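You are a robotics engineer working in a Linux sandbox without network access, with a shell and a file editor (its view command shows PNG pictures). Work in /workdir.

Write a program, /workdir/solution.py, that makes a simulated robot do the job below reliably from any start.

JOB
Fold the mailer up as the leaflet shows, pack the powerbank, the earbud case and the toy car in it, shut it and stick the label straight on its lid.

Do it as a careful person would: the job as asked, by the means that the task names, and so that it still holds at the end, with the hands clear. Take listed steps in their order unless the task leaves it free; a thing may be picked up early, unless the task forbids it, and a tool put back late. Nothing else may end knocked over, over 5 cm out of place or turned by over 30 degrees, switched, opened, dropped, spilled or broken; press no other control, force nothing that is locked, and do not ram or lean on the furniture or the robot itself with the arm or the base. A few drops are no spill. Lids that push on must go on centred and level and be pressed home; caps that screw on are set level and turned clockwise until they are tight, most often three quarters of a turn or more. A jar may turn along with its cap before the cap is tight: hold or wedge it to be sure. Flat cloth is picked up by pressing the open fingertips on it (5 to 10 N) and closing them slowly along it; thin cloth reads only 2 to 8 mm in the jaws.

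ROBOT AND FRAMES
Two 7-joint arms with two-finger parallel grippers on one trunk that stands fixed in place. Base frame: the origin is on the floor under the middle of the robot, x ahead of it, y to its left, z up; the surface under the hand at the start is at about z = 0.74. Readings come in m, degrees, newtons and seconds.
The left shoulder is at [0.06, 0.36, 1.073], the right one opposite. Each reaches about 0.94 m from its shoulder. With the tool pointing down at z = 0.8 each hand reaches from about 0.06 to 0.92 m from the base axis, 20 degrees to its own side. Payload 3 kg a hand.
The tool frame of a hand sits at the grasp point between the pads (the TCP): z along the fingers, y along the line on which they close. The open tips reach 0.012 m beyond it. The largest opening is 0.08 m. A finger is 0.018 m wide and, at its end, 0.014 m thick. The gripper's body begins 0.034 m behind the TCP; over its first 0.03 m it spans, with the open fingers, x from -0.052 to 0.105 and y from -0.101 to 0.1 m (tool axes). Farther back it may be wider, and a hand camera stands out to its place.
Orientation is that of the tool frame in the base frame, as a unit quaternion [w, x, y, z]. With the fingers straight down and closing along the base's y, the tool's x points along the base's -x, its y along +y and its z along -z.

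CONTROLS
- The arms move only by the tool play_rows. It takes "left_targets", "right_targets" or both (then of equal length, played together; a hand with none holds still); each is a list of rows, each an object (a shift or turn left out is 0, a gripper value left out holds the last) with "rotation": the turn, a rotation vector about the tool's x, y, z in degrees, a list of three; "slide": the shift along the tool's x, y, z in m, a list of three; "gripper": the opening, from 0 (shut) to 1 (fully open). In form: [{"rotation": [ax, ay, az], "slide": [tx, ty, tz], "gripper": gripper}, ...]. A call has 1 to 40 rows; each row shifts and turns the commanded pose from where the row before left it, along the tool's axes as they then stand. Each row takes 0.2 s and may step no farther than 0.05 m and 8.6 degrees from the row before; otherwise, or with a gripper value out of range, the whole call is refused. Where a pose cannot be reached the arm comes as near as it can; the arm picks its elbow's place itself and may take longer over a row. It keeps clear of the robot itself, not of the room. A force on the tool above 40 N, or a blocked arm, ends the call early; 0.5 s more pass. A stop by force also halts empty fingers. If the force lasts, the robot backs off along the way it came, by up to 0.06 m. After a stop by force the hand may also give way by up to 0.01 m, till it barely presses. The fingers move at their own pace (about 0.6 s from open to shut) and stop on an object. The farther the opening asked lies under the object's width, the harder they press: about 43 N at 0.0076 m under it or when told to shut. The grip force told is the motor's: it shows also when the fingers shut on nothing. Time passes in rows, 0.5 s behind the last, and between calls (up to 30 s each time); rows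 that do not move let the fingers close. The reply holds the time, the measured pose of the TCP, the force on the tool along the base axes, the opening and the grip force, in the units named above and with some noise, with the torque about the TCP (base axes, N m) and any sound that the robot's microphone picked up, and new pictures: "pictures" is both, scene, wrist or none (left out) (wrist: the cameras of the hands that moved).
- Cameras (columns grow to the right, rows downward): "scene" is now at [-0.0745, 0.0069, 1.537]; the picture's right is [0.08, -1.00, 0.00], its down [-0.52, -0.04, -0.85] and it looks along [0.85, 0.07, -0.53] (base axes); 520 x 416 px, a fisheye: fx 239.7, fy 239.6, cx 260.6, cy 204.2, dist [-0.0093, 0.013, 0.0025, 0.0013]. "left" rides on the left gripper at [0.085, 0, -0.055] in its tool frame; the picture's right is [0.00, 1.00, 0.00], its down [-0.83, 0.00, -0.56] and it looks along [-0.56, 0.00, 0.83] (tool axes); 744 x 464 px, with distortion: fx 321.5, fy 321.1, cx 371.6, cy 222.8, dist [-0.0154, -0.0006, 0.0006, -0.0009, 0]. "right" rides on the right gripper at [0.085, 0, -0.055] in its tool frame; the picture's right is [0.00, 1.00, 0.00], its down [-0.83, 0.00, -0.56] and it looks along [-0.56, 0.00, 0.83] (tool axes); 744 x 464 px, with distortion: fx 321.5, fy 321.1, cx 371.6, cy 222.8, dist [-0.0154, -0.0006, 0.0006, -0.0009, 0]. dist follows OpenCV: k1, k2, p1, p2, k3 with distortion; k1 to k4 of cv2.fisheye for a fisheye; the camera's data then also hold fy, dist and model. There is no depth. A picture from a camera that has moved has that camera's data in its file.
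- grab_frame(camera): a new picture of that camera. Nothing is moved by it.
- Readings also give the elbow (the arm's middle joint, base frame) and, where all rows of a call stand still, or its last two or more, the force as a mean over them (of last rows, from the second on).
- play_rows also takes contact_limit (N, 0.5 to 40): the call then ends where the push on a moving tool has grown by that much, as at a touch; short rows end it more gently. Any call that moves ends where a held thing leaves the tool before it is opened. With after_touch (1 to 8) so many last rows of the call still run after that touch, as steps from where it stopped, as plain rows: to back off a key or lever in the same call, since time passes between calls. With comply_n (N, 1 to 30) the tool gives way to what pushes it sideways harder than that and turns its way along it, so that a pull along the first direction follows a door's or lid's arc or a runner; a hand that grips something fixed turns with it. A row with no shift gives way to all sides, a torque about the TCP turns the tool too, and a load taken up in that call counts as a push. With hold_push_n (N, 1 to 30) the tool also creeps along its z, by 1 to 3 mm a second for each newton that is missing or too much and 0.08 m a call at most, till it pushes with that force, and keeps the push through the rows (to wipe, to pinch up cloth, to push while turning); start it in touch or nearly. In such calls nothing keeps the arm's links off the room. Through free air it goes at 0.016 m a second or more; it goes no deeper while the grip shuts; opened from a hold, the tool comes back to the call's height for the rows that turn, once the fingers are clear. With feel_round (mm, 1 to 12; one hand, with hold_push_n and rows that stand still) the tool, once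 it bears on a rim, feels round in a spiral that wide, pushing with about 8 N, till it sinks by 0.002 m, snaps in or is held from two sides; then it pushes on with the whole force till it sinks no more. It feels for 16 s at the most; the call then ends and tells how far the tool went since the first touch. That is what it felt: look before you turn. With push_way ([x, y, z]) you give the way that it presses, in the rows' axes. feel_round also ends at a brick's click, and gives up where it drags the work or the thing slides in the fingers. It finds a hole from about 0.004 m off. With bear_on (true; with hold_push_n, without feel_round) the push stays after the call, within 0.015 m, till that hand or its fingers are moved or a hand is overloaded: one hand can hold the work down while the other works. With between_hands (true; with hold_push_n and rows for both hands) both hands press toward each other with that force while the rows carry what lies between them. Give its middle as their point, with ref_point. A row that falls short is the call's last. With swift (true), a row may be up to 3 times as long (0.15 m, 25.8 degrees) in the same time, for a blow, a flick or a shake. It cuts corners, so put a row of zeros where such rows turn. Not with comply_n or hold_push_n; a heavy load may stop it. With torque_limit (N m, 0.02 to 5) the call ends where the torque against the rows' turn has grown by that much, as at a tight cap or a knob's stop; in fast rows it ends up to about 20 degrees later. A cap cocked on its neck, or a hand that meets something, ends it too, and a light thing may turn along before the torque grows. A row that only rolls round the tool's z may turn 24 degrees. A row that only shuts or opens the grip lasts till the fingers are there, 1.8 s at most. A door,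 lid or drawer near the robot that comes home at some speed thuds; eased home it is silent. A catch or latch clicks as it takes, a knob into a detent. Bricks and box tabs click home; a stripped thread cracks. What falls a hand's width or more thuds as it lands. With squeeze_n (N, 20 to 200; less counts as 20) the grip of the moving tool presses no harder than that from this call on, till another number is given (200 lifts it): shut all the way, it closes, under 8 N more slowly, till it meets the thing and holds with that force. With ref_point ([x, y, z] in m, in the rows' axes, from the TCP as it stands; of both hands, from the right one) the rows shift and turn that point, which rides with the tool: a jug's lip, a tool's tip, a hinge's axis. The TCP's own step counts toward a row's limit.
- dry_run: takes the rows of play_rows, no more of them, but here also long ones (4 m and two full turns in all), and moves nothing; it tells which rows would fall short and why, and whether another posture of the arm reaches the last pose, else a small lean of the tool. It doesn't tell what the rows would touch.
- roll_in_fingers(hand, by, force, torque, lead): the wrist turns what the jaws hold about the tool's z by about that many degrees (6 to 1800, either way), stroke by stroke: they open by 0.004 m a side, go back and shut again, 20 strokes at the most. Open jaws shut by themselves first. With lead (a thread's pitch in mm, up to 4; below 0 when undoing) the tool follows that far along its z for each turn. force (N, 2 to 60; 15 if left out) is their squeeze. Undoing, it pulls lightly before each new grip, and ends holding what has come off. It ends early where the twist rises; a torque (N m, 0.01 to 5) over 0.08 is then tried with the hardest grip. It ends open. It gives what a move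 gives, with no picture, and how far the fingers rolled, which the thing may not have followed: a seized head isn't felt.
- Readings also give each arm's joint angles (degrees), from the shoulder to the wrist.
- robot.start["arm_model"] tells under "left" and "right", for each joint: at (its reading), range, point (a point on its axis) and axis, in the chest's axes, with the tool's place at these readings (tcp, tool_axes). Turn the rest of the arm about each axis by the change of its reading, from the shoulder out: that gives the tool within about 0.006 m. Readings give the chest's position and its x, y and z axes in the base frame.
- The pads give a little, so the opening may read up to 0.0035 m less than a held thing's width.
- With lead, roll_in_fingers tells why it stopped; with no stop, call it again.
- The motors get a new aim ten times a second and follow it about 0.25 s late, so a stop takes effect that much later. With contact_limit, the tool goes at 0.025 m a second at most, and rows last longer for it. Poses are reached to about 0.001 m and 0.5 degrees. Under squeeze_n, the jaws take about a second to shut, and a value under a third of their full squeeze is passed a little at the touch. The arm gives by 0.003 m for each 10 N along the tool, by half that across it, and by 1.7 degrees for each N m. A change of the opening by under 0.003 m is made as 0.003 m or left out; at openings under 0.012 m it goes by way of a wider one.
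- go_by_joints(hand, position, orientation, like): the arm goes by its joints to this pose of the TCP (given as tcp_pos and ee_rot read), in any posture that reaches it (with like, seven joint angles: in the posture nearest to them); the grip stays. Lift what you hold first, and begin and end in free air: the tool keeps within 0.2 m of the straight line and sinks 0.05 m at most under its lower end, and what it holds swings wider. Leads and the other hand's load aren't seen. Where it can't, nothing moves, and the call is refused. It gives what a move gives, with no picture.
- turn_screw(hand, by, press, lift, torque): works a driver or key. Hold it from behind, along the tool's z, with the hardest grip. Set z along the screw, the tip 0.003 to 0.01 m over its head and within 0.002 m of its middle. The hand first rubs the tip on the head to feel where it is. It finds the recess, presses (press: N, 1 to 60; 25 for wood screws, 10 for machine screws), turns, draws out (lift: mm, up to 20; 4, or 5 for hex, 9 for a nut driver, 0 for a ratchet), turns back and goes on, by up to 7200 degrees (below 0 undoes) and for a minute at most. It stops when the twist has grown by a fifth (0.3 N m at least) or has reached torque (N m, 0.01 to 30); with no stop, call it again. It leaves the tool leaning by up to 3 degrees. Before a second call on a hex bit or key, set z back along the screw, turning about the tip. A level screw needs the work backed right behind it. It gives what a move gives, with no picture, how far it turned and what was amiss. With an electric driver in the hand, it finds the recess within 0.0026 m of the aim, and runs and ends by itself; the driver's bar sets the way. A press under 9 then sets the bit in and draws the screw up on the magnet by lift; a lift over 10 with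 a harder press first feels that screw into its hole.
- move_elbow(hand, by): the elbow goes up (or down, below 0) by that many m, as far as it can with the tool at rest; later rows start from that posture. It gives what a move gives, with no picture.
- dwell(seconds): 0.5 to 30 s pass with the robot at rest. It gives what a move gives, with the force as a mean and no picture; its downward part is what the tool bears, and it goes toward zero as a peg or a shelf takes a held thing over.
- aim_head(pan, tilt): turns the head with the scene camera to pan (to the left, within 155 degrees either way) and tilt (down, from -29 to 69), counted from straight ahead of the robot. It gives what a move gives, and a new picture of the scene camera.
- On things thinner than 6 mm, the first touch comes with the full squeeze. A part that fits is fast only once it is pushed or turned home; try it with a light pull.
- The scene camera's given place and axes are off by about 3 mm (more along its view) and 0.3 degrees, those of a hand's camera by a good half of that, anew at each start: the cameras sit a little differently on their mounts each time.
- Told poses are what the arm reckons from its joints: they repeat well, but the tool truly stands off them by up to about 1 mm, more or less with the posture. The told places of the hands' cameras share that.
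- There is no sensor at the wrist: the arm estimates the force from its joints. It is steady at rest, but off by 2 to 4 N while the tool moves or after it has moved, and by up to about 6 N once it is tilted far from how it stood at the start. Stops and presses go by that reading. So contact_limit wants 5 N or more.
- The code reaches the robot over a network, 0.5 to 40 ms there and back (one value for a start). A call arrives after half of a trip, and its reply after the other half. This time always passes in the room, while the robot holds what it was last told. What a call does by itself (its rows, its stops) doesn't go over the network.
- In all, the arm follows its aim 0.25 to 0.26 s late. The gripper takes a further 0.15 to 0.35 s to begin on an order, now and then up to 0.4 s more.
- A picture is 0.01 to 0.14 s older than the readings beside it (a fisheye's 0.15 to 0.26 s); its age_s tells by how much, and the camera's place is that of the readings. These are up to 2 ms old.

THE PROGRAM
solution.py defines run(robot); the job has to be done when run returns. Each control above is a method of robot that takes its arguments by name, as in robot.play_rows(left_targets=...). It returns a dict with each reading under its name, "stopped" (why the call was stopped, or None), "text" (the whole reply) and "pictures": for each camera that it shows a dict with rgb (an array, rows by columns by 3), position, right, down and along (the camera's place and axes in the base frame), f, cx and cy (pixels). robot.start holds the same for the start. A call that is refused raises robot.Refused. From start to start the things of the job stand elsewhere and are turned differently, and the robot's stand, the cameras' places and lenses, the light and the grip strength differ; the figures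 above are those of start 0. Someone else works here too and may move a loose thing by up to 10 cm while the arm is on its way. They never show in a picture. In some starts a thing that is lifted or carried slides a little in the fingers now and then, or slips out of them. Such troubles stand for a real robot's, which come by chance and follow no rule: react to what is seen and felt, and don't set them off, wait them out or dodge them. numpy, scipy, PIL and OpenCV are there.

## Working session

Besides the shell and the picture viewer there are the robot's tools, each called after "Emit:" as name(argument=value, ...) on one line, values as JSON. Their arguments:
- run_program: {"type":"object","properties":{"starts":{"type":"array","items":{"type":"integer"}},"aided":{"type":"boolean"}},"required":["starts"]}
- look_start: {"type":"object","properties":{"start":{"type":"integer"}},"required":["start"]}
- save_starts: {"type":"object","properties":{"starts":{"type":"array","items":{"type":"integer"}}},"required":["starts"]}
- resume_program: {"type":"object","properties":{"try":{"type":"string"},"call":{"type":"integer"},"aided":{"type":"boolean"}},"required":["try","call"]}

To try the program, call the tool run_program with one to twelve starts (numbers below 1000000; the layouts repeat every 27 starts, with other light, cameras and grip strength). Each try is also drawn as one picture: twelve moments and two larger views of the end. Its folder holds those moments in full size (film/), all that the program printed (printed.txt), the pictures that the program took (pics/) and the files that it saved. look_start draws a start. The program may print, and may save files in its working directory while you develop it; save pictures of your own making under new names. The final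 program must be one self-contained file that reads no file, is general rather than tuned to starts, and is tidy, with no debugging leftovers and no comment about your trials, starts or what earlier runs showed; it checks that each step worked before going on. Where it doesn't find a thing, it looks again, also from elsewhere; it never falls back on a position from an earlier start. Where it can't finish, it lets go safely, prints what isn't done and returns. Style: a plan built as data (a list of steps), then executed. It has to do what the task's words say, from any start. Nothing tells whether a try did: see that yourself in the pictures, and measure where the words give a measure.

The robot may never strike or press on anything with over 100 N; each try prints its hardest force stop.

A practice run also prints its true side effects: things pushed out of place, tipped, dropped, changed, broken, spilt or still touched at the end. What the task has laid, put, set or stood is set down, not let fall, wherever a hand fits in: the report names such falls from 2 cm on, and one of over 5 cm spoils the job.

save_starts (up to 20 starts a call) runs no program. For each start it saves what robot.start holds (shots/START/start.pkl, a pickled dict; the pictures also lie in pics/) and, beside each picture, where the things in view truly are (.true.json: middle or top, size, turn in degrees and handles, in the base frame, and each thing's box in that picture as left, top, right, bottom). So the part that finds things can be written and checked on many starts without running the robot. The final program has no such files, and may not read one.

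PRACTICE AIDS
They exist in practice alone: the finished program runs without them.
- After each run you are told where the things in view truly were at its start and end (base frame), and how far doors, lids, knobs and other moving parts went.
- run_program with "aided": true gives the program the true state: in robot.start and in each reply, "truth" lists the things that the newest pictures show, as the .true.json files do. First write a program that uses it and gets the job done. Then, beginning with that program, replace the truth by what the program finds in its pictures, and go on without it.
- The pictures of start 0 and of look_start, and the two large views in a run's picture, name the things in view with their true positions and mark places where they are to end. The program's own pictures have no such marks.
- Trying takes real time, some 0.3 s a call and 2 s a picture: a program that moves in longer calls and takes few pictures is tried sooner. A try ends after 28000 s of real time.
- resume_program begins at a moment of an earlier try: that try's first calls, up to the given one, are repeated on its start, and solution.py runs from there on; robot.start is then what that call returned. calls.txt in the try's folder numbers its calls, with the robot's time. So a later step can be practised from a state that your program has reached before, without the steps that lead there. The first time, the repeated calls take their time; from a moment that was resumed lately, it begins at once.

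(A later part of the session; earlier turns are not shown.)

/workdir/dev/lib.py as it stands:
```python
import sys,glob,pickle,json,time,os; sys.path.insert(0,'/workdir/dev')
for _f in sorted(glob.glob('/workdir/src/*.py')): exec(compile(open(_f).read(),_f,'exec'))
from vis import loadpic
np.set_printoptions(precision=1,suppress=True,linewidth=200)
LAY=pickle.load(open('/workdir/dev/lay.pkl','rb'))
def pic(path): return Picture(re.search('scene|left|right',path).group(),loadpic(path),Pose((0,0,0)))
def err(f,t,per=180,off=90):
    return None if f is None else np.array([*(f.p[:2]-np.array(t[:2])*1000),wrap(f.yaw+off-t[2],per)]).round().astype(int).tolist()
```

Emit:
run_program(starts=[26,22,19,0,1,8], aided=true)

```text
start 26: the program ran to its end; ended at 859 s after 403 calls; force stops 0; side effects: none; picture: runs/061_start26/film.png
truly, at the start (base frame, m): mailer middle [0.612, 0.125, 0.741], turned -34.0 degrees; powerbank middle [0.374, 0.275, 0.75], turned 65.0 degrees; mailer inside top [0.614, 0.128, 0.743], turned -34.0 degrees; earbud case middle [0.441, 0.397, 0.751], turned 175.0 degrees; toy car middle [0.596, 0.441, 0.752], turned 82.0 degrees; label middle [0.537, -0.22, 0.815], turned -111.0 degrees; mailer right front ear middle [0.668, -0.019, 0.741], turned to -0.0 degrees (shut 90.0, open 0.0); mailer front wall middle [0.562, 0.05, 0.741], turned to 0.0 degrees (shut 90.0, open 0.0); mailer right outer wall middle [0.725, 0.05, 0.741], turned to -0.0 degrees (shut 90.0, open 0.0); mailer right wall top middle [0.754, 0.031, 0.741], turned to 0.0 degrees (shut 90.0, open 0.0); mailer right inner wall middle [0.782, 0.012, 0.741], turned to 0.0 degrees (shut 90.0, open 0.0); mailer right back ear middle [0.767, 0.129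, 0.741], turned to 0.0 degrees (shut 90.0, open 0.0); mailer left front ear middle [0.458, 0.12, 0.741], turned to -0.0 degrees (shut 90.0, open 0.0); label feeder middle [0.575, -0.234, 0.777], turned -111.0 degrees; mailer back wall middle [0.662, 0.2, 0.741], turned to -0.0 degrees (shut 90.0, open 0.0); mailer left outer wall middle [0.5, 0.199, 0.741], turned to -0.0 degrees (shut 90.0, open 0.0)
truly, at the end (base frame, m): mailer middle [0.528, 0.209, 0.741], turned -91.0 degrees; powerbank middle [0.522, 0.204, 0.753], turned -1.0 degrees; mailer inside top [0.532, 0.209, 0.743], turned -91.0 degrees; earbud case middle [0.522, 0.249, 0.754], turned 179.0 degrees; toy car middle [0.525, 0.161, 0.755], turned -1.0 degrees; label middle [0.537, -0.22, 0.815], turned -111.0 degrees; mailer left lid wing middle [0.541, 0.303, 0.847], turned to 83.3 degrees (shut 90.0, open 0.0); mailer right lid wing middle [0.538, 0.114, 0.847], turned to 83.3 degrees (shut 90.0, open 0.0); mailer left wall top middle [0.529, 0.309, 0.805], turned to 81.1 degrees (shut 90.0, open 0.0); mailer right wall top middle [0.526, 0.109, 0.805], turned to 79.6 degrees (shut 90.0, open 0.0); mailer left outer wall middle [0.529, 0.312, 0.773], turned to 89.6 degrees (shut 90.0, open 0.0); mailer left front ear middle [0.496, 0.309, 0.772], turned to 89.5 degrees (shut 90.0, open 0.0); mailer right outer wall middle [0.526, 0.105, 0.773], turned to 89.6 degrees (shut 90.0, open 0.0); mailer left inner wall middle [0.529, 0.305, 0.775], turned to 98.2 degrees (shut 90.0, open 0.0); mailer right front ear middle [0.493, 0.109, 0.772], turned to 89.5 degrees (shut 90.0, open 0.0); mailer right inner wall middle [0.527, 0.112, 0.775], turned to 99.6 degrees (shut 90.0, open 0.0)
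truly, parts that move: mailer right front ear turns from 90 (shut) to 0 (open) degrees: -0 at the start, -2.5 to 172 on the way, 89.5 at the end; mailer front wall turns from 90 (shut) to 0 (open) degrees: 0 at the start, 0 to 137.4 on the way, 89.5 at the end; mailer right outer wall turns from 90 (shut) to 0 (open) degrees: -0 at the start, -0 to 90.9 on the way, 89.6 at the end; mailer right wall top turns from 90 (shut) to 0 (open) degrees: 0 at the start, -0.2 to 87.4 on the way, 79.6 at the end; mailer right inner wall turns from 90 (shut) to 0 (open) degrees: 0 at the start, 0 to 111.1 on the way, 99.6 at the end; mailer right back ear turns from 90 (shut) to 0 (open) degrees: 0 at the start, -3.3 to 172 on the way, 89.5 at the end; mailer left front ear turns from 90 (shut) to 0 (open) degrees: -0 at the start, -2.5 to 172 on the way, 89.5 at the end; mailer back wall turns from 90 (shut) to 0 (open) degrees: -0 at the start, -0 to 91.7 on the way, 91.2 at the end
Gave up (a pose is out of reach). Not done: shut the lid; peel the label off; lay the label on the lid; press the label on

start 22: the program ran to its end; ended at 914 s after 452 calls; force stops 1, the hardest at 59 N; side effects: none; picture: runs/061_start22/film.png
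truly, at the start (base frame, m): mailer middle [0.574, -0.141, 0.741], turned -164.0 degrees; powerbank middle [0.397, 0.311, 0.75], turned -108.0 degrees; mailer inside top [0.575, -0.145, 0.743], turned -164.0 degrees; earbud case middle [0.495, 0.086, 0.751], turned 82.0 degrees; toy car middle [0.715, 0.08, 0.752], turned -25.0 degrees; label middle [0.428, -0.459, 0.815], turned -127.0 degrees; mailer left front ear middle [0.672, -0.022, 0.741], turned to -0.0 degrees (shut 90.0, open 0.0); mailer right lid wing middle [0.511, -0.346, 0.741], turned to 0.0 degrees (shut 90.0, open 0.0); mailer right back ear middle [0.476, -0.261, 0.741], turned to 0.0 degrees (shut 90.0, open 0.0); mailer front wall middle [0.55, -0.054, 0.741], turned to 0.0 degrees (shut 90.0, open 0.0); label feeder middle [0.46, -0.483, 0.777], turned -127.0 degrees; mailer right outer wall middle [0.444, -0.177, 0.741], turned to -0.0 degrees (shut 90.0, open 0.0); mailer right wall top middle [0.411, -0.187, 0.741], turned to 0.0 degrees (shut 90.0, open 0.0); mailer lid middle [0.622, -0.314, 0.741], turned to -0.0 degrees (shut 90.0, open 0.0); mailer back wall middle [0.598, -0.229, 0.741], turned to -0.0 degrees (shut 90.0, open 0.0); mailer right inner wall middle [0.378, -0.196, 0.741], turned to 0.0 degrees (shut 90.0, open 0.0)
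truly, at the end (base frame, m): label middle [0.525, 0.018, 0.804], turned -90.0 degrees; mailer left wall top middle [0.525, 0.117, 0.805], turned to 80.9 degrees (shut 90.0, open 0.0); mailer right wall top middle [0.527, -0.083, 0.805], turned to 80.6 degrees (shut 90.0, open 0.0); mailer left outer wall middle [0.525, 0.121, 0.773], turned to 89.6 degrees (shut 90.0, open 0.0); mailer right outer wall middle [0.527, -0.086, 0.773], turned to 89.6 degrees (shut 90.0, open 0.0); mailer left lid wing middle [0.527, 0.109, 0.779], turned to 89.1 degrees (shut 90.0, open 0.0); mailer right lid wing middle [0.528, -0.075, 0.779], turned to 89.1 degrees (shut 90.0, open 0.0); mailer left inner wall middle [0.526, 0.113, 0.775], turned to 98.3 degrees (shut 90.0, open 0.0); mailer right inner wall middle [0.527, -0.079, 0.775], turned to 98.6 degrees (shut 90.0, open 0.0); mailer lid middle [0.527, 0.017, 0.802], turned to 91.5 degrees (shut 90.0, open 0.0); mailer front wall middle [0.467, 0.016, 0.773], turned to 89.4 degrees (shut 90.0, open 0.0); mailer tuck flap middle [0.47, 0.016, 0.772], turned to 88.1 degrees (shut 90.0, open 0.0); mailer back wall middle [0.585, 0.018, 0.773], turned to 90.8 degrees (shut 90.0, open 0.0); label feeder middle [0.46, -0.483, 0.777], turned -127.0 degrees
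truly, parts that move: mailer left front ear turns from 90 (shut) to 0 (open) degrees: -0 at the start, -2.3 to 172 on the way, 89.5 at the end; mailer right lid wing turns from 90 (shut) to 0 (open) degrees: 0 at the start, 0 to 105.3 on the way, 89.1 at the end; mailer right back ear turns from 90 (shut) to 0 (open) degrees: 0 at the start, -3.7 to 170.8 on the way, 89.5 at the end; mailer front wall turns from 90 (shut) to 0 (open) degrees: 0 at the start, 0 to 137.2 on the way, 89.4 at the end; mailer right outer wall turns from 90 (shut) to 0 (open) degrees: -0 at the start, -0.4 to 90.6 on the way, 89.6 at the end; mailer right wall top turns from 90 (shut) to 0 (open) degrees: 0 at the start, -0.2 to 92.1 on the way, 80.6 at the end; mailer lid turns from 90 (shut) to 0 (open) degrees: -0 at the start, -0.6 to 91.5 on the way, 91.5 at the end; mailer back wall turns from 90 (shut) to 0 (open) degrees: -0 at the start, -0 to 91.4 on the way, 90.8 at the end

start 19: the program ran to its end; ended at 845 s after 409 calls; force stops 0; side effects: none; picture: runs/061_start19/film.png
truly, at the start (base frame, m): mailer middle [0.572, -0.004, 0.741], turned -86.0 degrees; powerbank middle [0.679, 0.257, 0.75], turned 172.0 degrees; mailer inside top [0.576, -0.003, 0.743], turned -86.0 degrees; earbud case middle [0.557, 0.29, 0.751], turned 6.0 degrees; toy car middle [0.818, 0.319, 0.752], turned -8.0 degrees; label middle [0.737, -0.409, 0.815], turned -51.0 degrees; mailer right front ear middle [0.491, -0.136, 0.741], turned to -0.0 degrees (shut 90.0, open 0.0); mailer right outer wall middle [0.581, -0.138, 0.741], turned to -0.0 degrees (shut 90.0, open 0.0); mailer right wall top middle [0.583, -0.173, 0.741], turned to 0.0 degrees (shut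 90.0, open 0.0); mailer right inner wall middle [0.586, -0.207, 0.741], turned to 0.0 degrees (shut 90.0, open 0.0); mailer front wall middle [0.482, -0.01, 0.741], turned to -0.0 degrees (shut 90.0, open 0.0); mailer left inner wall middle [0.558, 0.2, 0.741], turned to 0.0 degrees (shut 90.0, open 0.0); mailer left wall top middle [0.56, 0.166, 0.741], turned to 0.0 degrees (shut 90.0, open 0.0); mailer right back ear middle [0.669, -0.123, 0.741], turned to 0.0 degrees (shut 90.0, open 0.0); mailer left outer wall middle [0.562, 0.131, 0.741], turned to -0.0 degrees (shut 90.0, open 0.0); mailer left back ear middle [0.652, 0.128, 0.741], turned to 0.0 degrees (shut 90.0, open 0.0)
truly, at the end (base frame, m): label middle [0.547, 0.016, 0.804], turned -90.0 degrees; mailer left wall top middle [0.546, 0.117, 0.805], turned to 81.4 degrees (shut 90.0, open 0.0); mailer right wall top middle [0.545, -0.083, 0.805], turned to 81.2 degrees (shut 90.0, open 0.0); mailer left outer wall middle [0.546, 0.12, 0.773], turned to 89.6 degrees (shut 90.0, open 0.0); mailer right outer wall middle [0.545, -0.087, 0.773], turned to 89.6 degrees (shut 90.0, open 0.0); mailer left lid wing middle [0.547, 0.109, 0.779], turned to 89.1 degrees (shut 90.0, open 0.0); mailer right lid wing middle [0.546, -0.076, 0.779], turned to 89.1 degrees (shut 90.0, open 0.0); mailer left inner wall middle [0.546, 0.113, 0.775], turned to 97.9 degrees (shut 90.0, open 0.0); mailer right inner wall middle [0.545, -0.08, 0.775], turned to 98.0 degrees (shut 90.0, open 0.0); mailer lid middle [0.546, 0.017, 0.802], turned to 91.5 degrees (shut 90.0, open 0.0); mailer front wall middle [0.486, 0.017, 0.773], turned to 89.4 degrees (shut 90.0, open 0.0); mailer tuck flap middle [0.489, 0.017, 0.772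], turned to 88.1 degrees (shut 90.0, open 0.0); mailer back wall middle [0.604, 0.017, 0.773], turned to 90.8 degrees (shut 90.0, open 0.0); label feeder middle [0.768, -0.384, 0.777], turned -51.0 degrees
truly, parts that move: mailer right front ear turns from 90 (shut) to 0 (open) degrees: -0 at the start, -3 to 172 on the way, 89.5 at the end; mailer right outer wall turns from 90 (shut) to 0 (open) degrees: -0 at the start, -0 to 90.5 on the way, 89.6 at the end; mailer right wall top turns from 90 (shut) to 0 (open) degrees: 0 at the start, -0.2 to 94.3 on the way, 81.2 at the end; mailer right inner wall turns from 90 (shut) to 0 (open) degrees: 0 at the start, 0 to 105.6 on the way, 98 at the end; mailer front wall turns from 90 (shut) to 0 (open) degrees: -0 at the start, -0.3 to 137.7 on the way, 89.4 at the end; mailer left inner wall turns from 90 (shut) to 0 (open) degrees: 0 at the start, 0 to 109.4 on the way, 97.9 at the end; mailer left wall top turns from 90 (shut) to 0 (open) degrees: 0 at the start, -0.2 to 98.1 on the way, 81.4 at the end; mailer right back ear turns from 90 (shut) to 0 (open) degrees: 0 at the start, -4.1 to 172 on the way, 89.5 at the end

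start 0: the program ran to its end; ended at 592 s after 272 calls; force stops 2, the hardest at 55 N; side effects: none; picture: runs/061_start0/film.png
truly, at the start (base frame, m): mailer middle [0.527, 0.054, 0.741], turned -97.0 degrees; powerbank middle [0.527, 0.433, 0.75], turned -22.0 degrees; mailer inside top [0.531, 0.054, 0.743], turned -97.0 degrees; earbud case middle [0.737, 0.475, 0.751], turned -149.0 degrees; toy car middle [0.771, 0.349, 0.752], turned 1.0 degrees; label middle [0.581, -0.261, 0.815], turned -106.0 degrees; mailer right outer wall middle [0.511, -0.08, 0.741], turned to -0.0 degrees (shut 90.0, open 0.0); mailer right back ear middle [0.601, -0.081, 0.741], turned to 0.0 degrees (shut 90.0, open 0.0); mailer right wall top middle [0.507, -0.114, 0.741], turned to 0.0 degrees (shut 90.0, open 0.0); mailer back wall middle [0.617, 0.044, 0.741], turned to -0.0 degrees (shut 90.0, open 0.0); mailer right inner wall middle [0.503, -0.149, 0.741], turned to 0.0 degrees (shut 90.0, open 0.0); mailer right front ear middle [0.424, -0.061, 0.741], turned to -0.0 degrees (shut 90.0, open 0.0); mailer front wall middle [0.437, 0.065, 0.741], turned to 0.0 degrees (shut 90.0, open 0.0); mailer right lid wing middle [0.692, -0.081, 0.741], turned to 0.0 degrees (shut 90.0, open 0.0); mailer lid middle [0.705, 0.033, 0.741], turned to -0.0 degrees (shut 90.0, open 0.0); label feeder middle [0.619, -0.271, 0.777], turned -106.0 degrees
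truly, at the end (base frame, m): mailer middle [0.507, 0.21, 0.741], turned -102.0 degrees; powerbank middle [0.569, 0.516, 0.75], turned 0.0 degrees; mailer inside top [0.511, 0.21, 0.743], turned -102.0 degrees; earbud case middle [0.737, 0.475, 0.751], turned -149.0 degrees; toy car middle [0.79, 0.395, 0.752], turned 0.0 degrees; label middle [0.581, -0.261, 0.815], turned -106.0 degrees; mailer right lid wing middle [0.59, 0.076, 0.852], turned to 0.0 degrees (shut 90.0, open 0.0); mailer left front ear middle [0.481, 0.336, 0.776], turned to 46.6 degrees (shut 90.0, open 0.0); mailer right inner wall middle [0.482, 0.084, 0.812], turned to 36.1 degrees (shut 90.0, open 0.0); mailer left lid wing middle [0.636, 0.302, 0.852], turned to 0.1 degrees (shut 90.0, open 0.0); mailer right wall top middle [0.477, 0.063, 0.786], turned to 55.5 degrees (shut 90.0, open 0.0); mailer left back ear middle [0.577, 0.308, 0.779], turned to 67.6 degrees (shut 90.0, open 0.0); mailer left wall top middle [0.541, 0.377, 0.742], turned to 0.1 degrees (shut 90.0, open 0.0); mailer left outer wall middle [0.534, 0.343, 0.742], turned to 0.4 degrees (shut 90.0, open 0.0); mailer left inner wall middle [0.548, 0.41, 0.743], turned to 0.2 degrees (shut 90.0, open 0.0); mailer tuck flap middle [0.646, 0.182, 0.93], turned to 1.0 degrees (shut 90.0, open 0.0)
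truly, parts that move: mailer right outer wall turns from 90 (shut) to 0 (open) degrees: -0 at the start, -0 to 91.3 on the way, 40.7 at the end; mailer right back ear turns from 90 (shut) to 0 (open) degrees: 0 at the start, -3.9 to 169.6 on the way, 86.3 at the end; mailer right wall top turns from 90 (shut) to 0 (open) degrees: 0 at the start, -0.2 to 89.5 on the way, 55.5 at the end; mailer back wall turns from 90 (shut) to 0 (open) degrees: -0 at the start, -0 to 91.4 on the way, 78.1 at the end; mailer right inner wall turns from 90 (shut) to 0 (open) degrees: 0 at the start, 0 to 114.1 on the way, 36.1 at the end; mailer right front ear turns from 90 (shut) to 0 (open) degrees: -0 at the start, -3 to 172 on the way, 88.5 at the end; mailer front wall turns from 90 (shut) to 0 (open) degrees: 0 at the start, -0.6 to 137.8 on the way, 85.3 at the end; mailer right lid wing turns from 90 (shut) to 0 (open) degrees: 0 at the start, 0 to 0.1 on the way, 0 at the end
Gave up (stopped in row 13 (right hand): the force on the tool passed its limit at 49 N (the readings are from after the stop); the commanded pose is now the measured one). Not done: roll the right wall over; roll the left wall over; pack the powerbank; pack the earbud case; pack the toy car; crease the tuck flap; crease the right wing; crease the left wing; tuck the wings in; shut the lid; peel the label off; lay the label on the lid; press the label on

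start 1: the program ran to its end; ended at 865 s after 440 calls; force stops 0; side effects: none; picture: runs/061_start1/film.png
truly, at the start (base frame, m): mailer middle [0.504, 0.02, 0.741], turned -100.0 degrees; powerbank middle [0.705, 0.308, 0.75], turned 150.0 degrees; mailer inside top [0.508, 0.019, 0.743], turned -100.0 degrees; earbud case middle [0.401, 0.384, 0.751], turned 15.0 degrees; toy car middle [0.436, 0.502, 0.752], turned -36.0 degrees; label middle [0.468, -0.353, 0.815], turned -94.0 degrees; mailer right outer wall middle [0.481, -0.113, 0.741], turned to -0.0 degrees (shut 90.0, open 0.0); mailer right wall top middle [0.475, -0.148, 0.741], turned to 0.0 degrees (shut 90.0, open 0.0); mailer right front ear middle [0.395, -0.089, 0.741], turned to -0.0 degrees (shut 90.0, open 0.0); mailer right back ear middle [0.571, -0.12, 0.741], turned to 0.0 degrees (shut 90.0, open 0.0); mailer left front ear middle [0.438, 0.159, 0.741], turned to -0.0 degrees (shut 90.0, open 0.0); mailer left inner wall middle [0.539, 0.221, 0.741], turned to 0.0 degrees (shut 90.0, open 0.0); mailer front wall middle [0.415, 0.035, 0.741], turned to 0.0 degrees (shut 90.0, open 0.0); mailer right inner wall middle [0.469, -0.181, 0.741], turned to 0.0 degrees (shut 90.0, open 0.0); mailer back wall middle [0.594, 0.004, 0.741], turned to -0.0 degrees (shut 90.0, open 0.0); mailer left wall top middle [0.533, 0.187, 0.741], turned to 0.0 degrees (shut 90.0, open 0.0)
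truly, at the end (base frame, m): label middle [0.452, -0.09, 0.901], turned -54.0 degrees; mailer right wall top middle [0.519, 0.01, 0.805], turned to 81.4 degrees (shut 90.0, open 0.0); mailer left wall top middle [0.519, 0.21, 0.805], turned to 83.0 degrees (shut 90.0, open 0.0); mailer right outer wall middle [0.519, 0.007, 0.773], turned to 89.6 degrees (shut 90.0, open 0.0); mailer left outer wall middle [0.519, 0.214, 0.773], turned to 89.6 degrees (shut 90.0, open 0.0); mailer right lid wing middle [0.519, 0.018, 0.779], turned to 89.1 degrees (shut 90.0, open 0.0); mailer left lid wing middle [0.52, 0.202, 0.779], turned to 89.1 degrees (shut 90.0, open 0.0); mailer right inner wall middle [0.519, 0.014, 0.775], turned to 97.9 degrees (shut 90.0, open 0.0); mailer left inner wall middle [0.519, 0.206, 0.774], turned to 96.3 degrees (shut 90.0, open 0.0); mailer lid middle [0.519, 0.11, 0.802], turned to 91.1 degrees (shut 90.0, open 0.0); mailer front wall middle [0.46, 0.11, 0.773], turned to 89.2 degrees (shut 90.0, open 0.0); mailer tuck flap middle [0.463, 0.11, 0.772], turned to 88.5 degrees (shut 90.0, open 0.0); mailer back wall middle [0.577, 0.11, 0.773], turned to 91.2 degrees (shut 90.0, open 0.0); label feeder middle [0.508, -0.356, 0.777], turned -94.0 degrees
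truly, parts that move: mailer right outer wall turns from 90 (shut) to 0 (open) degrees: -0 at the start, -0 to 90.7 on the way, 89.6 at the end; mailer right wall top turns from 90 (shut) to 0 (open) degrees: 0 at the start, -0.2 to 91.7 on the way, 81.4 at the end; mailer right front ear turns from 90 (shut) to 0 (open) degrees: -0 at the start, -3.5 to 172 on the way, 89.5 at the end; mailer right back ear turns from 90 (shut) to 0 (open) degrees: 0 at the start, -3.9 to 169.8 on the way, 89.5 at the end; mailer left front ear turns from 90 (shut) to 0 (open) degrees: -0 at the start, -3.5 to 172 on the way, 89.5 at the end; mailer left inner wall turns from 90 (shut) to 0 (open) degrees: 0 at the start, 0 to 108.3 on the way, 96.3 at the end; mailer front wall turns from 90 (shut) to 0 (open) degrees: 0 at the start, -0.6 to 138.3 on the way, 89.2 at the end; mailer right inner wall turns from 90 (shut) to 0 (open) degrees: 0 at the start, 0 to 104.8 on the way, 97.9 at the end
Gave up (the label is not to be seen). Not done: peel the label off; lay the label on the lid; press the label on

start 8: the program ran to its end; ended at 651 s after 316 calls; force stops 2, the hardest at 50 N; side effects: none; picture: runs/061_start8/film.png
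truly, at the start (base frame, m): mailer middle [0.499, -0.023, 0.741], turned 45.0 degrees; powerbank middle [0.471, 0.338, 0.75], turned -29.0 degrees; mailer inside top [0.496, -0.02, 0.743], turned 45.0 degrees; earbud case middle [0.431, 0.415, 0.751], turned -174.0 degrees; toy car middle [0.652, 0.292, 0.752], turned -107.0 degrees; label middle [0.56, -0.4, 0.815], turned -96.0 degrees; mailer right lid wing middle [0.455, 0.186, 0.741], turned to 0.0 degrees (shut 90.0, open 0.0); mailer tuck flap middle [0.314, 0.166, 0.741], turned to -0.0 degrees (shut 90.0, open 0.0); mailer front wall middle [0.563, -0.087, 0.741], turned to 0.0 degrees (shut 90.0, open 0.0); mailer right front ear middle [0.652, 0.002, 0.741], turned to -0.0 degrees (shut 90.0, open 0.0); mailer right back ear middle [0.527, 0.129, 0.741], turned to 0.0 degrees (shut 90.0, open 0.0); mailer lid middle [0.373, 0.105, 0.741], turned to -0.0 degrees (shut 90.0, open 0.0); mailer left front ear middle [0.472, -0.175, 0.741], turned to -0.0 degrees (shut 90.0, open 0.0); mailer back wall middle [0.436, 0.042, 0.741], turned to -0.0 degrees (shut 90.0, open 0.0); mailer right outer wall middle [0.595, 0.072, 0.741], turned to -0.0 degrees (shut 90.0, open 0.0); mailer right wall top middle [0.62, 0.096, 0.741], turned to 0.0 degrees (shut 90.0, open 0.0)
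truly, at the end (base frame, m): mailer middle [0.529, 0.024, 0.741], turned -95.0 degrees; powerbank middle [0.53, 0.423, 0.75], turned -1.0 degrees; mailer inside top [0.533, 0.024, 0.743], turned -95.0 degrees; earbud case middle [0.431, 0.415, 0.751], turned -174.0 degrees; toy car middle [0.683, 0.35, 0.752], turned 179.0 degrees; label middle [0.56, -0.4, 0.815], turned -96.0 degrees; mailer right inner wall middle [0.513, -0.179, 0.742], turned to 0.1 degrees (shut 90.0, open 0.0); mailer left inner wall middle [0.546, 0.228, 0.742], turned to 0.2 degrees (shut 90.0, open 0.0); mailer right wall top middle [0.515, -0.145, 0.742], turned to -0.1 degrees (shut 90.0, open 0.0); mailer left wall top middle [0.543, 0.194, 0.742], turned to -0.2 degrees (shut 90.0, open 0.0); mailer right lid wing middle [0.66, -0.102, 0.831], turned to 0.0 degrees (shut 90.0, open 0.0); mailer right back ear middle [0.581, -0.078, 0.781], turned to 94.1 degrees (shut 90.0, open 0.0); mailer left front ear middle [0.453, 0.157, 0.751], turned to -1.1 degrees (shut 90.0, open 0.0); mailer right outer wall middle [0.518, -0.11, 0.742], turned to 0.0 degrees (shut 90.0, open 0.0); mailer left outer wall middle [0.541, 0.159, 0.742], turned to 0.0 degrees (shut 90.0, open 0.0); mailer right front ear middle [0.443, -0.066, 0.776], turned to 96.0 degrees (shut 90.0, open 0.0)
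truly, parts that move: mailer right lid wing turns from 90 (shut) to 0 (open) degrees: 0 at the start, 0 to 0.1 on the way, 0 at the end; mailer tuck flap turns from 90 (shut) to 0 (open) degrees: -0 at the start, -0 to 1 on the way, 1 at the end; mailer front wall turns from 90 (shut) to 0 (open) degrees: 0 at the start, 0 to 138.2 on the way, 19.7 at the end; mailer right front ear turns from 90 (shut) to 0 (open) degrees: -0 at the start, -3.2 to 172 on the way, 96 at the end; mailer right back ear turns from 90 (shut) to 0 (open) degrees: 0 at the start, -3.7 to 172 on the way, 94.1 at the end; mailer lid turns from 90 (shut) to 0 (open) degrees: -0 at the start, -0.6 to 12.7 on the way, 0.1 at the end; mailer left front ear turns from 90 (shut) to 0 (open) degrees: -0 at the start, -3.2 to -0 on the way, -1.1 at the end; mailer back wall turns from 90 (shut) to 0 (open) degrees: -0 at the start, -0 to 90.9 on the way, 46.6 at the end
Gave up (stopped in row 5 (left hand): the force on the tool passed its limit at 50 N (the readings are from after the stop); the commanded pose is now the measured one). Not done: fold the left ears in; crease the right wall; roll the right wall over; roll the left wall over; pack the powerbank; pack the earbud case; pack the toy car; crease the tuck flap; crease the right wing; crease the left wing; tuck the wings in; shut the lid; peel the label off; lay the label on the lid; press the label on
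```

```bash
cd /workdir && ./sum
```

```text
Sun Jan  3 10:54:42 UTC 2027
## 061_start0 | roll the right wall over call 187 t382 | err [ 0.4 -0.7] [0.9 1.5 0.6] q 0.65 Gave up (stopped in row 13 (right hand): the force on the tool passed its limit at 49 N (t
  [roll the right wall ov] TROUBLE call 217 the tabs have not clicked into their slots [('lock_first_side', 1287), ('roll_over', 1256)] r [100.2   0.9  33.5] l [103.   -0.3  71.5]
  [roll the right wall ov] ! 241 ['row 15 (right hand): passed its limit at 55 N ]
  [roll the right wall ov] TROUBLE call 242 row 15 (right hand): passed its limit at 55 N (the readings are from after th [('lock_first_side', 1287), ('roll_over', 1244), ('follow', 260)] r [83.6  1.8 72. ] l [104.7   2.4  71.7]
  [roll the right wall ov] ! 264 ['row 13 (right hand): passed its limit at 49 N ]
  [roll the right wall ov] TROUBLE call 265 row 13 (right hand): passed its limit at 49 N (the readings are from after th [('lock_first_side', 1287), ('roll_over', 1244), ('follow', 260)] r [87.3  0.6 68.6] l [104.    1.6  72. ]
## 061_start1 | peel the label off call 377 t778 | err [-0.6  0.1] [1.4 0.7 0.5] q 0.73 Gave up (the label is not to be seen). Not done: peel the label off; lay the label on the
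  [clear the work area ca] ! 25 ["row 5 (left hand): changed by as much as was askeds line, as far along as the tool got"]
  [peel the label off cal] ! refused 380 go_by_joints it found no way there; nothing moved
  [peel the label off cal] ! 382 dry_run ["right hand would fall short: row 4, 5 (row 4: the arm would meet the robot's body; short by 0.009 m and 0.0 degrees; another posture of the arm reaches the last pose)"]
  [peel the label off cal] ! refused 393 go_by_joints it found no way there; nothing moved
  [peel the label off cal] TROUBLE call 393 it found no way there; nothing moved [('peel_label', 1508), ('see_held_label', 1486), ('swing', 267)] r [462.  -57.6 198.3] l [118.2 108.9 167.9]
  [peel the label off cal] TROUBLE call 416 the label is not to be seen [('peel_label', 1498), ('see_label', 1463), ('find', 878)] r [384.9 130.8 347.8] l [165.2 130.6 346.7]
  [peel the label off cal] TROUBLE call 434 the label is not to be seen [('peel_label', 1498), ('see_label', 1463), ('find', 878)] r [383.8 130.9 347.1] l [164.9 129.7 347.7]
## 061_start19 | press the label on call 393 t820 | err [0.  0.2] [0.9 0.7 0.6] q 0.73 
  [clear the work area ca] ! 19 ["row 7 (left hand): changed by as much as was askeds line, as far along as the tool got"]
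## 061_start22 | press the label on call 436 t889 | err [-0.8 -0.1] [1.6 1.2 0.7] q 0.78 
  [peel the label off cal] ! 413 ['row 1 (right hand): passed its limit at 59 N ]
## 061_start26 | shut the lid call 378 t797 | err [ 0.2 -0.7] [0.9 1.1 0.5] q 0.81 Gave up (a pose is out of reach). Not done: shut the lid; peel the label off; lay the labe
  [clear the work area ca] ! 31 ["row 7 (left hand): changed by as much as was askeds line, as far along as the tool got"]
  [shut the lid call 378 ] ! 381 ['right hand out of reach, approached as far as the arm can: row 6 (row 6: the arm is stretched; short by 0.016 m and 2.0 degrees)']
  [shut the lid call 378 ] TROUBLE call 381 a pose is out of reach [('shut_lid', 1423), ('go', 257), ('play', 192)] r [  0.3  -5.9 229.7] l [70.2 82.3 49.7]
  [shut the lid call 378 ] ! 382 ['right hand out of reach, approached as far as the arm can: row 2 (row 2: the arm is stretched; short by 0.006 m and 0.0 degrees)']
  [shut the lid call 378 ] ! 389 ['right hand out of reach, approached as far as the arm can: row 6 (row 6: the arm is stretched; short by 0.014 m and 2.0 degrees)']
  [shut the lid call 378 ] TROUBLE call 389 a pose is out of reach [('shut_lid', 1423), ('go', 257), ('play', 192)] r [ -1.5  -7.8 224.8] l [72.2 79.8 50.5]
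  [shut the lid call 378 ] ! 390 ['right hand out of reach, approached as far as the arm can: row 2 (row 2: the arm is stretched; short by 0.006 m and 0.0 degrees)']
  [shut the lid call 378 ] ! 398 ['right hand out of reach, approached as far as the arm can: row 6 (row 6: the arm is stretched; short by 0.014 m and 2.0 degrees)']
  [shut the lid call 378 ] TROUBLE call 398 a pose is out of reach [('shut_lid', 1423), ('go', 257), ('play', 192)] r [ -1.4  -6.5 225.1] l [73.2 79.5 49.8]
  [shut the lid call 378 ] ! 399 ['right hand out of reach, approached as far as the arm can: row 2 (row 2: the arm is stretched; short by 0.006 m and 0.0 degrees)']
## 061_start8 | fold the left ears in call 260 t529 | err [-0.1 -0. ] [0.9 1.2 0.4] q 0.67 Gave up (stopped in row 5 (left hand): the force on the tool passed its limit at 50 N (the
  [crease the back wall c] TROUBLE call 156 the back wall stands at 9 degrees [('check', 1611)] r [216.4  -8.9 201.8] l [219.8 -43.2 201.4]
  [fold the right ears in] TROUBLE call 209 the right front ear stands at 146 degrees [('check', 1611)] r [220.1 -26.3 201.8] l [218.8 -23.6 202.3]
  [fold the right ears in] TROUBLE call 232 the right front ear stands at 154 degrees [('check', 1611)] r [218.8 -24.4 201.1] l [219.8 -22.8 201.8]
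  [fold the right ears in] TROUBLE call 255 the right front ear stands at 148 degrees [('check', 1611)] r [219.5 -24.7 201. ] l [220.1 -23.5 202.1]
  [fold the left ears in ] TROUBLE call 278 the left back ear stands at 44 degrees [('check', 1611)] r [217.4 -26.3 201.3] l [219.3 -51.9 201.5]
  [fold the left ears in ] ! 293 ['row 6 (left hand): passed its limit at 48 N ]
  [fold the left ears in ] TROUBLE call 294 row 6 (left hand): passed its limit at 48 N (the readings are from after the  [('crease_ears', 1171), ('go', 257), ('play', 195)] r [193.    0.9  16.1] l [ 123.1 -100.1   19. ]
  [fold the left ears in ] ! 309 ['row 5 (left hand): passed its limit at 50 N ]
  [fold the left ears in ] TROUBLE call 310 row 5 (left hand): passed its limit at 50 N (the readings are from after the  [('crease_ears', 1171), ('go', 257), ('play', 195)] r [193.    1.4  15.9] l [126.1 -98.6  19. ]
```

```bash
cd /workdir && ./tr 061_start0 198-217; grep -A3 -E "^== (crease the right wall|roll the right)" runs/061_start0/log.txt | cut -c1-200; echo; sed -n '/== make room behind/,/== fold the left/p' runs/061_start8/log.txt | cut -c1-170
```

```text
# 061_start0
198 L[511.1 229.9 71.4] f[-1 -0 19] w57 R[443.9 97.0 125.8] f[-0 1 -1] w40
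199 L[511.5 229.9 71.4] f[-1 -1 20] w57 R[423.6 -134.3 20.8] f[0 1 -1] w80
200 L[511.4 229.8 71.4] f[0 -1 19] w57 R[423.9 -104.9 25.0] f[0 1 -1] w80
201 L[511.4 229.7 71.4] f[-0 1 19] w57 R[510.0 -22.9 113.0] f[0 -1 -1] w80
202 L[511.5 229.8 71.3] f[-0 0 22] w57 R[509.9 -22.9 113.3] f[0 -0 -1] w80
203 L[511.5 229.6 71.3] f[-1 0 22] w57 R[510.3 34.7 81.3] f[-1 -0 1] w80
204 L[511.1 229.5 71.2] f[-2 1 22] w57 R[510.3 36.9 41.0] f[-1 2 0] w43
205 L[510.9 229.7 71.4] f[-3 1 23] w57 R[510.1 26.7 34.5] f[2 -1 -2] w9
206 L[510.8 229.6 71.3] f[-3 1 23] w57 R[509.9 26.7 34.2] f[1 0 -2] w9
207 L[510.8 229.5 71.3] f[-3 1 23] w57 R[509.7 26.6 34.1] f[1 1 -2] w9
208 L[510.7 229.7 71.6] f[-3 1 22] w57 R[509.8 26.5 34.2] f[-5 -4 16] w9
209 L[510.7 229.7 71.5] f[-4 1 23] w57 R[509.7 26.5 34.2] f[0 -2 -1] w9
210 L[510.8 229.9 71.5] f[-3 2 23] w57 R[509.8 26.8 34.8] f[1 -1 -1] w9
211 L[510.9 229.8 71.5] f[-3 1 23] w57 R[510.3 26.8 34.7] f[-1 -0 -1] w9
212 L[510.8 229.6 71.6] f[-2 1 22] w57 R[510.6 26.8 33.7] f[-8 -6 20] w10
213 L[510.8 229.6 71.5] f[-3 1 23] w57 R[510.6 26.5 33.8] f[-0 -2 -1] w9
214 L[510.8 229.6 71.5] f[-3 1 23] w57 R[510.6 26.5 33.9] f[-1 -2 -1] w9
215 L[510.9 229.6 71.5] f[-3 1 23] w57 R[510.6 26.5 34.0] f[-0 -2 -1] w9
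216 L[510.7 229.6 71.6] f[-2 1 22] w57 R[510.8 26.8 33.4] f[-6 -6 24] w10
217 L[510.7 229.7 71.5] f[-4 1 23] w57 R[510.4 26.5 33.5] f[2 -1 -0] w9
== crease the right wall call 170 t338
    seen (510.3 126.7 -90.4) B=4 BW=58 RBE=84 LBE=87 FW=67 RFE=124 LFE=119 ROW=41 q0.68
      err -0.7 -0.3 -0.4 B+4 BW+3 RBE-3 RFE+35 LFE+29
== roll the right wall over call 187 t382
  TROUBLE call 217 the tabs have not clicked into their slots [('lock_first_side', 1287), ('roll_over', 1256)] r [100.2   0.9  33.5] l [103.   -0.3  71.5]
    seen (510.8 145.1 -92.2) BW=67 RBE=84 LBE=68 FW=72 RFE=124 LFE=119 ROW=118 q0.74
      err 0.8 -0.9 -0.2 RFE+36 LFE+71 ROW+68 RWT-40 RIW-67

== make room behind the blank call 109 t185
    seen (477.7 41.2 -89.9) FW=72 q0.98
      err -0.3 -0.8 0.1
== start the back crease call 119 t201
    seen (478.1 40.5 -89.9) B=16 BW=16 FW=74 q0.97
      err 0.2 -0.5 0.1
== crease the back wall call 136 t239
    seen (481.9 36.5 -94.7) B=9 BW=9 FW=72 q0.97
      err -0.2 0.4 0.3
  TROUBLE call 156 the back wall stands at 9 degrees [('check', 1611)] r [216.4  -8.9 201.8] l [219.8 -43.2 201.4]
    seen (481.8 36.2 -94.7) B=9 BW=9 FW=72 q0.97
      err -0.3 0.1 0.3
    seen (483.0 35.2 -96.3) BW=67 FW=72 q0.89
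      err -0.0 0.2 -0.3
== make room beside the box call 181 t359
    seen (520.2 18.3 -90.2) B=3 BW=65 FW=70 q0.78
      err 0.2 0.3 -0.2 B+3
== fold the right ears in call 191 t374
    seen (521.1 19.4 -89.8) B=7 BW=62 RBE=85 FW=59 RFE=146 q0.67
      err -0.9 0.4 0.2 B+7 BW+7 FW-3 RFE+57
  TROUBLE call 209 the right front ear stands at 146 degrees [('check', 1611)] r [220.1 -26.3 201.8] l [218.8 -23.6 202.3]
    seen (521.4 19.1 -89.8) B=7 BW=61 RBE=85 FW=60 RFE=152 q0.67
      err -0.6 0.1 0.2 B+7 BW+7 RFE+63
    seen (521.2 19.6 -89.9) B=6 BW=60 RBE=89 FW=56 RFE=154 q0.67
      err 0.2 0.6 0.1 B+6 BW+6 RFE+61
  TROUBLE call 232 the right front ear stands at 154 degrees [('check', 1611)] r [218.8 -24.4 201.1] l [219.8 -22.8 201.8]
    seen (521.1 19.0 -89.9) B=4 BW=59 RBE=89 FW=57 RFE=155 q0.70
      err 0.1 -0.0 0.1 B+4 BW+4 RFE+61
    seen (520.9 19.2 -90.1) BW=54 RBE=93 FW=55 RFE=148 q0.84
      err -0.1 0.2 -0.1 RFE+51
  TROUBLE call 255 the right front ear stands at 148 degrees [('check', 1611)] r [219.5 -24.7 201. ] l [220.1 -23.5 202.1]
    seen (520.9 19.1 -90.1) BW=54 RBE=93 FW=56 RFE=97 q0.94
      err -0.1 0.1 -0.1
== fold the left ears in call 260 t529
```

```bash
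cd /workdir && for d in runs/05[1236]* runs/061*; do echo -n "${d#runs/} "; grep -A1 "^== start the back" $d/log.txt | tail -1 | cut -c10-70 | tr '\n' ' '; grep -A1 "^== crease the back" $d/log.txt | tail -1 | cut -c10-70; done; ./tr 061_start8 125-150; cat dev/looks.py
```

```text
051_start0 (465.0 61.0 -90.0) BW=15 FW=72 B=15  ?L,TF,RLW,LLW (464.0 61.0 -90.0) BW=67 FW=71  ?LBE,L,TF
051_start22 051_start25 (457.7 66.0 -90.0) BW=16 FW=72 B=16  ?L,TF,RLW,LLW (457.0 66.0 -90.0) BW=67 FW=71  ?L,TF,ROW,LOW
051_start3 051_start4 (391.7 -30.0 -90.0) BW=16 FW=72 B=16  ?L,TF,RLW,LLW lay_rows ['the right forearm leant on something, up to 10 N',
051_start6 ay_rows ['stopped in row 1 (right hand): the force on the too 052_start14  the back wall call 36 t91 he right ears in call 53 t144
052_start18  the back wall call 36 t92 he right ears in call 53 t146
052_start2  the back wall call 36 t90 he right ears in call 53 t145
053_start19 (538.0 42.0 -90.0) BW=15 FW=72 B=15  ?L,TF,RLW,LLW (540.0 41.0 -92.0) BW=67 FW=71  ?LBE,L,TF,LOW
053_start22 053_start26 053_start3 (483.0 42.0 -90.0) BW=15 FW=72 B=15  ?L,TF,RLW,LLW (485.0 41.0 -91.0) BW=66 FW=71  ?LBE,L,TF,LOW
053_start4 (403.0 17.0 -90.0) BW=15 FW=72 B=15  ?L,TF,RLW,LLW (404.0 16.0 -92.0) BW=67 FW=71  ?RFE,L,TF
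056_start0 (468.1 58.5 -90.4) B=14 BW=14 FW=72 q0.97 (468.8 57.0 -92.0) BW=63 FW=71 q0.94
056_start1 (476.7 59.5 -90.4) B=15 BW=15 FW=71 q0.97 (477.5 58.5 -91.7) BW=67 FW=71 q0.92
056_start19 (538.0 42.1 -90.3) B=14 BW=14 FW=71 q0.96 (539.3 40.7 -91.9) BW=66 FW=71 q0.91
056_start22 (474.3 41.5 -90.4) B=14 BW=14 FW=71 q0.95 (474.7 40.1 -91.7) BW=63 FW=71 q0.94
056_start26 (449.2 119.5 -89.8) B=14 BW=14 FW=72 q0.97 (450.3 119.5 -91.2) BW=66 FW=71 L=3 q0.93
056_start8 (476.2 42.7 -89.8) B=15 BW=15 FW=72 q0.97 (476.9 41.4 -91.3) BW=67 FW=72 q0.94
061_start0 (469.4 58.9 -90.5) B=14 BW=14 FW=72 q0.97 (470.2 58.0 -92.0) BW=67 FW=71 q0.92
061_start1 (475.7 59.3 -90.1) B=15 BW=15 FW=74 q0.98 (476.8 58.4 -91.8) BW=67 FW=72 q0.93
061_start19 (538.9 41.8 -90.3) B=15 BW=15 FW=74 q0.97 (543.1 39.0 -93.2) BW=51 FW=72 q0.95
061_start22 (475.4 41.9 -90.4) B=15 BW=14 FW=72 q0.94 (475.4 40.6 -91.4) BW=67 FW=71 q0.93
061_start26 (454.2 120.9 -89.9) B=14 BW=14 FW=72 q0.97 (457.2 120.5 -91.4) BW=51 FW=71 q0.95
061_start8 (478.1 40.5 -89.9) B=16 BW=16 FW=74 q0.97 (481.9 36.5 -94.7) B=9 BW=9 FW=72 q0.97
# 061_start8
125 L[636.5 128.0 15.3] f[-6 2 13] w79 R[411.6 -44.6 54.2] f[-0 1 5] w3
126 L[637.8 127.4 15.5] f[-3 1 13] w80 R[527.3 -45.2 136.9] f[-3 -3 0] w3
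127 L[637.8 127.1 15.4] f[-3 0 12] w80 R[412.4 -44.0 55.0] f[3 1 2] w3
128 L[625.8 127.5 49.3] f[-2 0 -1] w79 R[412.4 -44.0 54.8] f[1 0 1] w3
129 L[597.0 212.1 163.0] f[-1 0 -0] w79 R[412.4 -44.2 54.7] f[1 0 1] w3
130 L[597.1 212.0 162.9] f[-2 1 -0] w79 R[433.0 -43.4 88.9] f[1 -0 1] w3
131 L[597.2 212.0 162.8] f[-2 1 -0] w79 R[433.1 -44.5 89.0] f[1 -0 0] w48
132 L[597.5 212.0 162.7] f[-2 0 -0] w79 R[441.5 -44.4 135.7] f[1 -0 0] w48
133 L[455.2 260.0 202.4] f[-1 0 -0] w79 R[454.9 -177.1 201.0] f[0 2 0] w80
134 L[455.5 260.5 202.4] f[-0 -1 0] w79 R[454.6 -177.9 201.4] f[0 1 2] w80
137 L[679.1 228.5 181.1] f[-2 -0 1] w0 R[454.7 -177.9 201.6] f[0 1 1] w80
138 L[678.8 228.6 180.8] f[-2 -1 1] w0 R[445.9 0.6 34.3] f[1 0 1] w80
139 L[678.9 228.7 180.7] f[-2 -1 1] w0 R[445.7 0.7 19.3] f[1 0 1] w80
140 L[678.7 228.7 180.9] f[-2 -1 1] w0 R[446.9 0.5 15.2] f[-3 -3 16] w79
141 L[736.7 126.0 41.0] f[-1 4 -0] w0 R[447.8 1.6 15.2] f[-1 -0 14] w80
142 L[533.6 125.4 202.1] f[0 -0 1] w0 R[448.1 1.4 15.2] f[1 1 13] w80
143 L[714.9 125.4 96.7] f[-3 -1 3] w0 R[448.1 1.4 15.2] f[0 1 14] w80
144 L[714.9 125.3 96.7] f[-2 -0 3] w0 R[446.1 0.1 88.9] f[2 -1 -0] w80
145 L[714.6 125.1 96.9] f[-1 -1 1] w0 R[478.4 -174.9 35.3] f[0 0 0] w74
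146 L[714.8 125.1 96.7] f[-2 -1 1] w0 R[479.0 -174.5 18.4] f[1 0 1] w74
147 L[714.5 125.2 96.9] f[-2 -1 1] w0 R[478.8 -174.8 15.1] f[-5 -3 20] w74
148 L[387.8 125.6 136.7] f[-1 -0 2] w0 R[478.8 -174.7 15.1] f[-5 -3 20] w74
149 L[669.4 125.2 154.2] f[-2 0 0] w0 R[478.8 -174.7 15.1] f[-5 -2 20] w74
150 L[654.0 213.2 153.7] f[-2 0 1] w0 R[478.8 -174.7 15.1] f[-4 -2 20] w74
"""helpers for the look dataset"""
from lib import *
ab=lambda n:''.join(w[0] for w in n.split()).upper()
def load(f,mounts=None):
    d=pickle.load(open(f,'rb')); T=d['truth']
    d['pics']=[Picture(c,{**p,'rgb':cv2.imdecode(p['rgb'],1)},(mounts or {}).get(c,Pose((0,0,0)))) for c,n,p in d['shots'][:2] if c!='scene']
    t=np.full(3+len(CREASES),np.nan)
    if 'mailer' in T:
        m=T['mailer']; b=on_table(*np.array(m['centre'][:2])*1000,m['yaw'])*Pose((0,-59*(1-cosd(m['tilt'])),0)); t[:4]=[*b.p[:2],m['yaw'],m['tilt']]
    for i,n in enumerate(CREASES):
        if 'mailer '+n in T: t[3+i]=T['mailer '+n]['now']
    d['true']=t; g,moved=d['args'][:2]; g=dict(g); moved=list(moved); old=dict(d['before'][2])
    if 'base' not in g:
        if d['step'].startswith('start the back'): g['base']=16; moved.append('base')
        if d['step'].startswith('crease the back'): old['base']=16; moved.append('base')
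    vec=lambda a:np.array([*d['before'][0][:2],d['before'][1]]+[a.get(n,0)*(abs(a.get(n,0))>1.5) for n in CREASES])
    d['shapes']=[vec(g),vec(old)]; d['stiff']=np.array([0,0,0]+[0.5 if n in moved else 5 if abs(g.get(n,0))<2 or 'outer' in n and g[n]>80 or n=='front wall' and g[n]>80 else 1.3 for n in CREASES]); return d
def overlay(p,shape,scale=1):
    poses=panel_poses(shape); i,pl,px,nr=expected_edges(p,poses); o,f=falling_edges(p.tealness,px,nr,2)
    im=cv2.resize((p.rgb*(0.6+0.4*p.in_view[...,None]))[...,::-1].astype(np.uint8),None,fx=scale,fy=scale,interpolation=cv2.INTER_CUBIC)
    for q,a,b in zip(px,o,f): cv2.circle(im,tuple(np.round(((q+.5)*scale-.5)*16).astype(int)),24,(0,255,0) if b>6 and abs(a)<.75 else (0,255,255) if b>6 and abs(a)<1.5 else (0,0,255),-1,16,4)
    return im
def diff(s,t): e=s-t; return '%5.1f %5.1f %5.1f '%tuple(e[:3])+' '.join('%s%+.0f'%(ab(n),x) for n,x in zip(CREASES,e[3:]) if abs(x)>1.5)
if __name__=='__main__':
    for f in sorted(glob.glob('/workdir/runs/'+sys.argv[1]+'/look*.pkl')):
        d=load(f); t0=time.time(); s=match_silhouette(d['pics'],d['shapes'],d['stiff']); t1=time.time(); r,q=match_edges(d['pics'],s,d['stiff'])
        print(f[14:-4].replace('_start','_').replace('/look',':'),d['step'][:18].ljust(18),'%.1f %.1f q%.2f'%(t1-t0,time.time()-t1,q),diff(r,d['true']),'L=%.0f'%r[3+CREASES.index('lid')] if r[3+CREASES.index('lid')] else '',' |',diff(s,d['true']) if len(sys.argv)>2 else '')
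```

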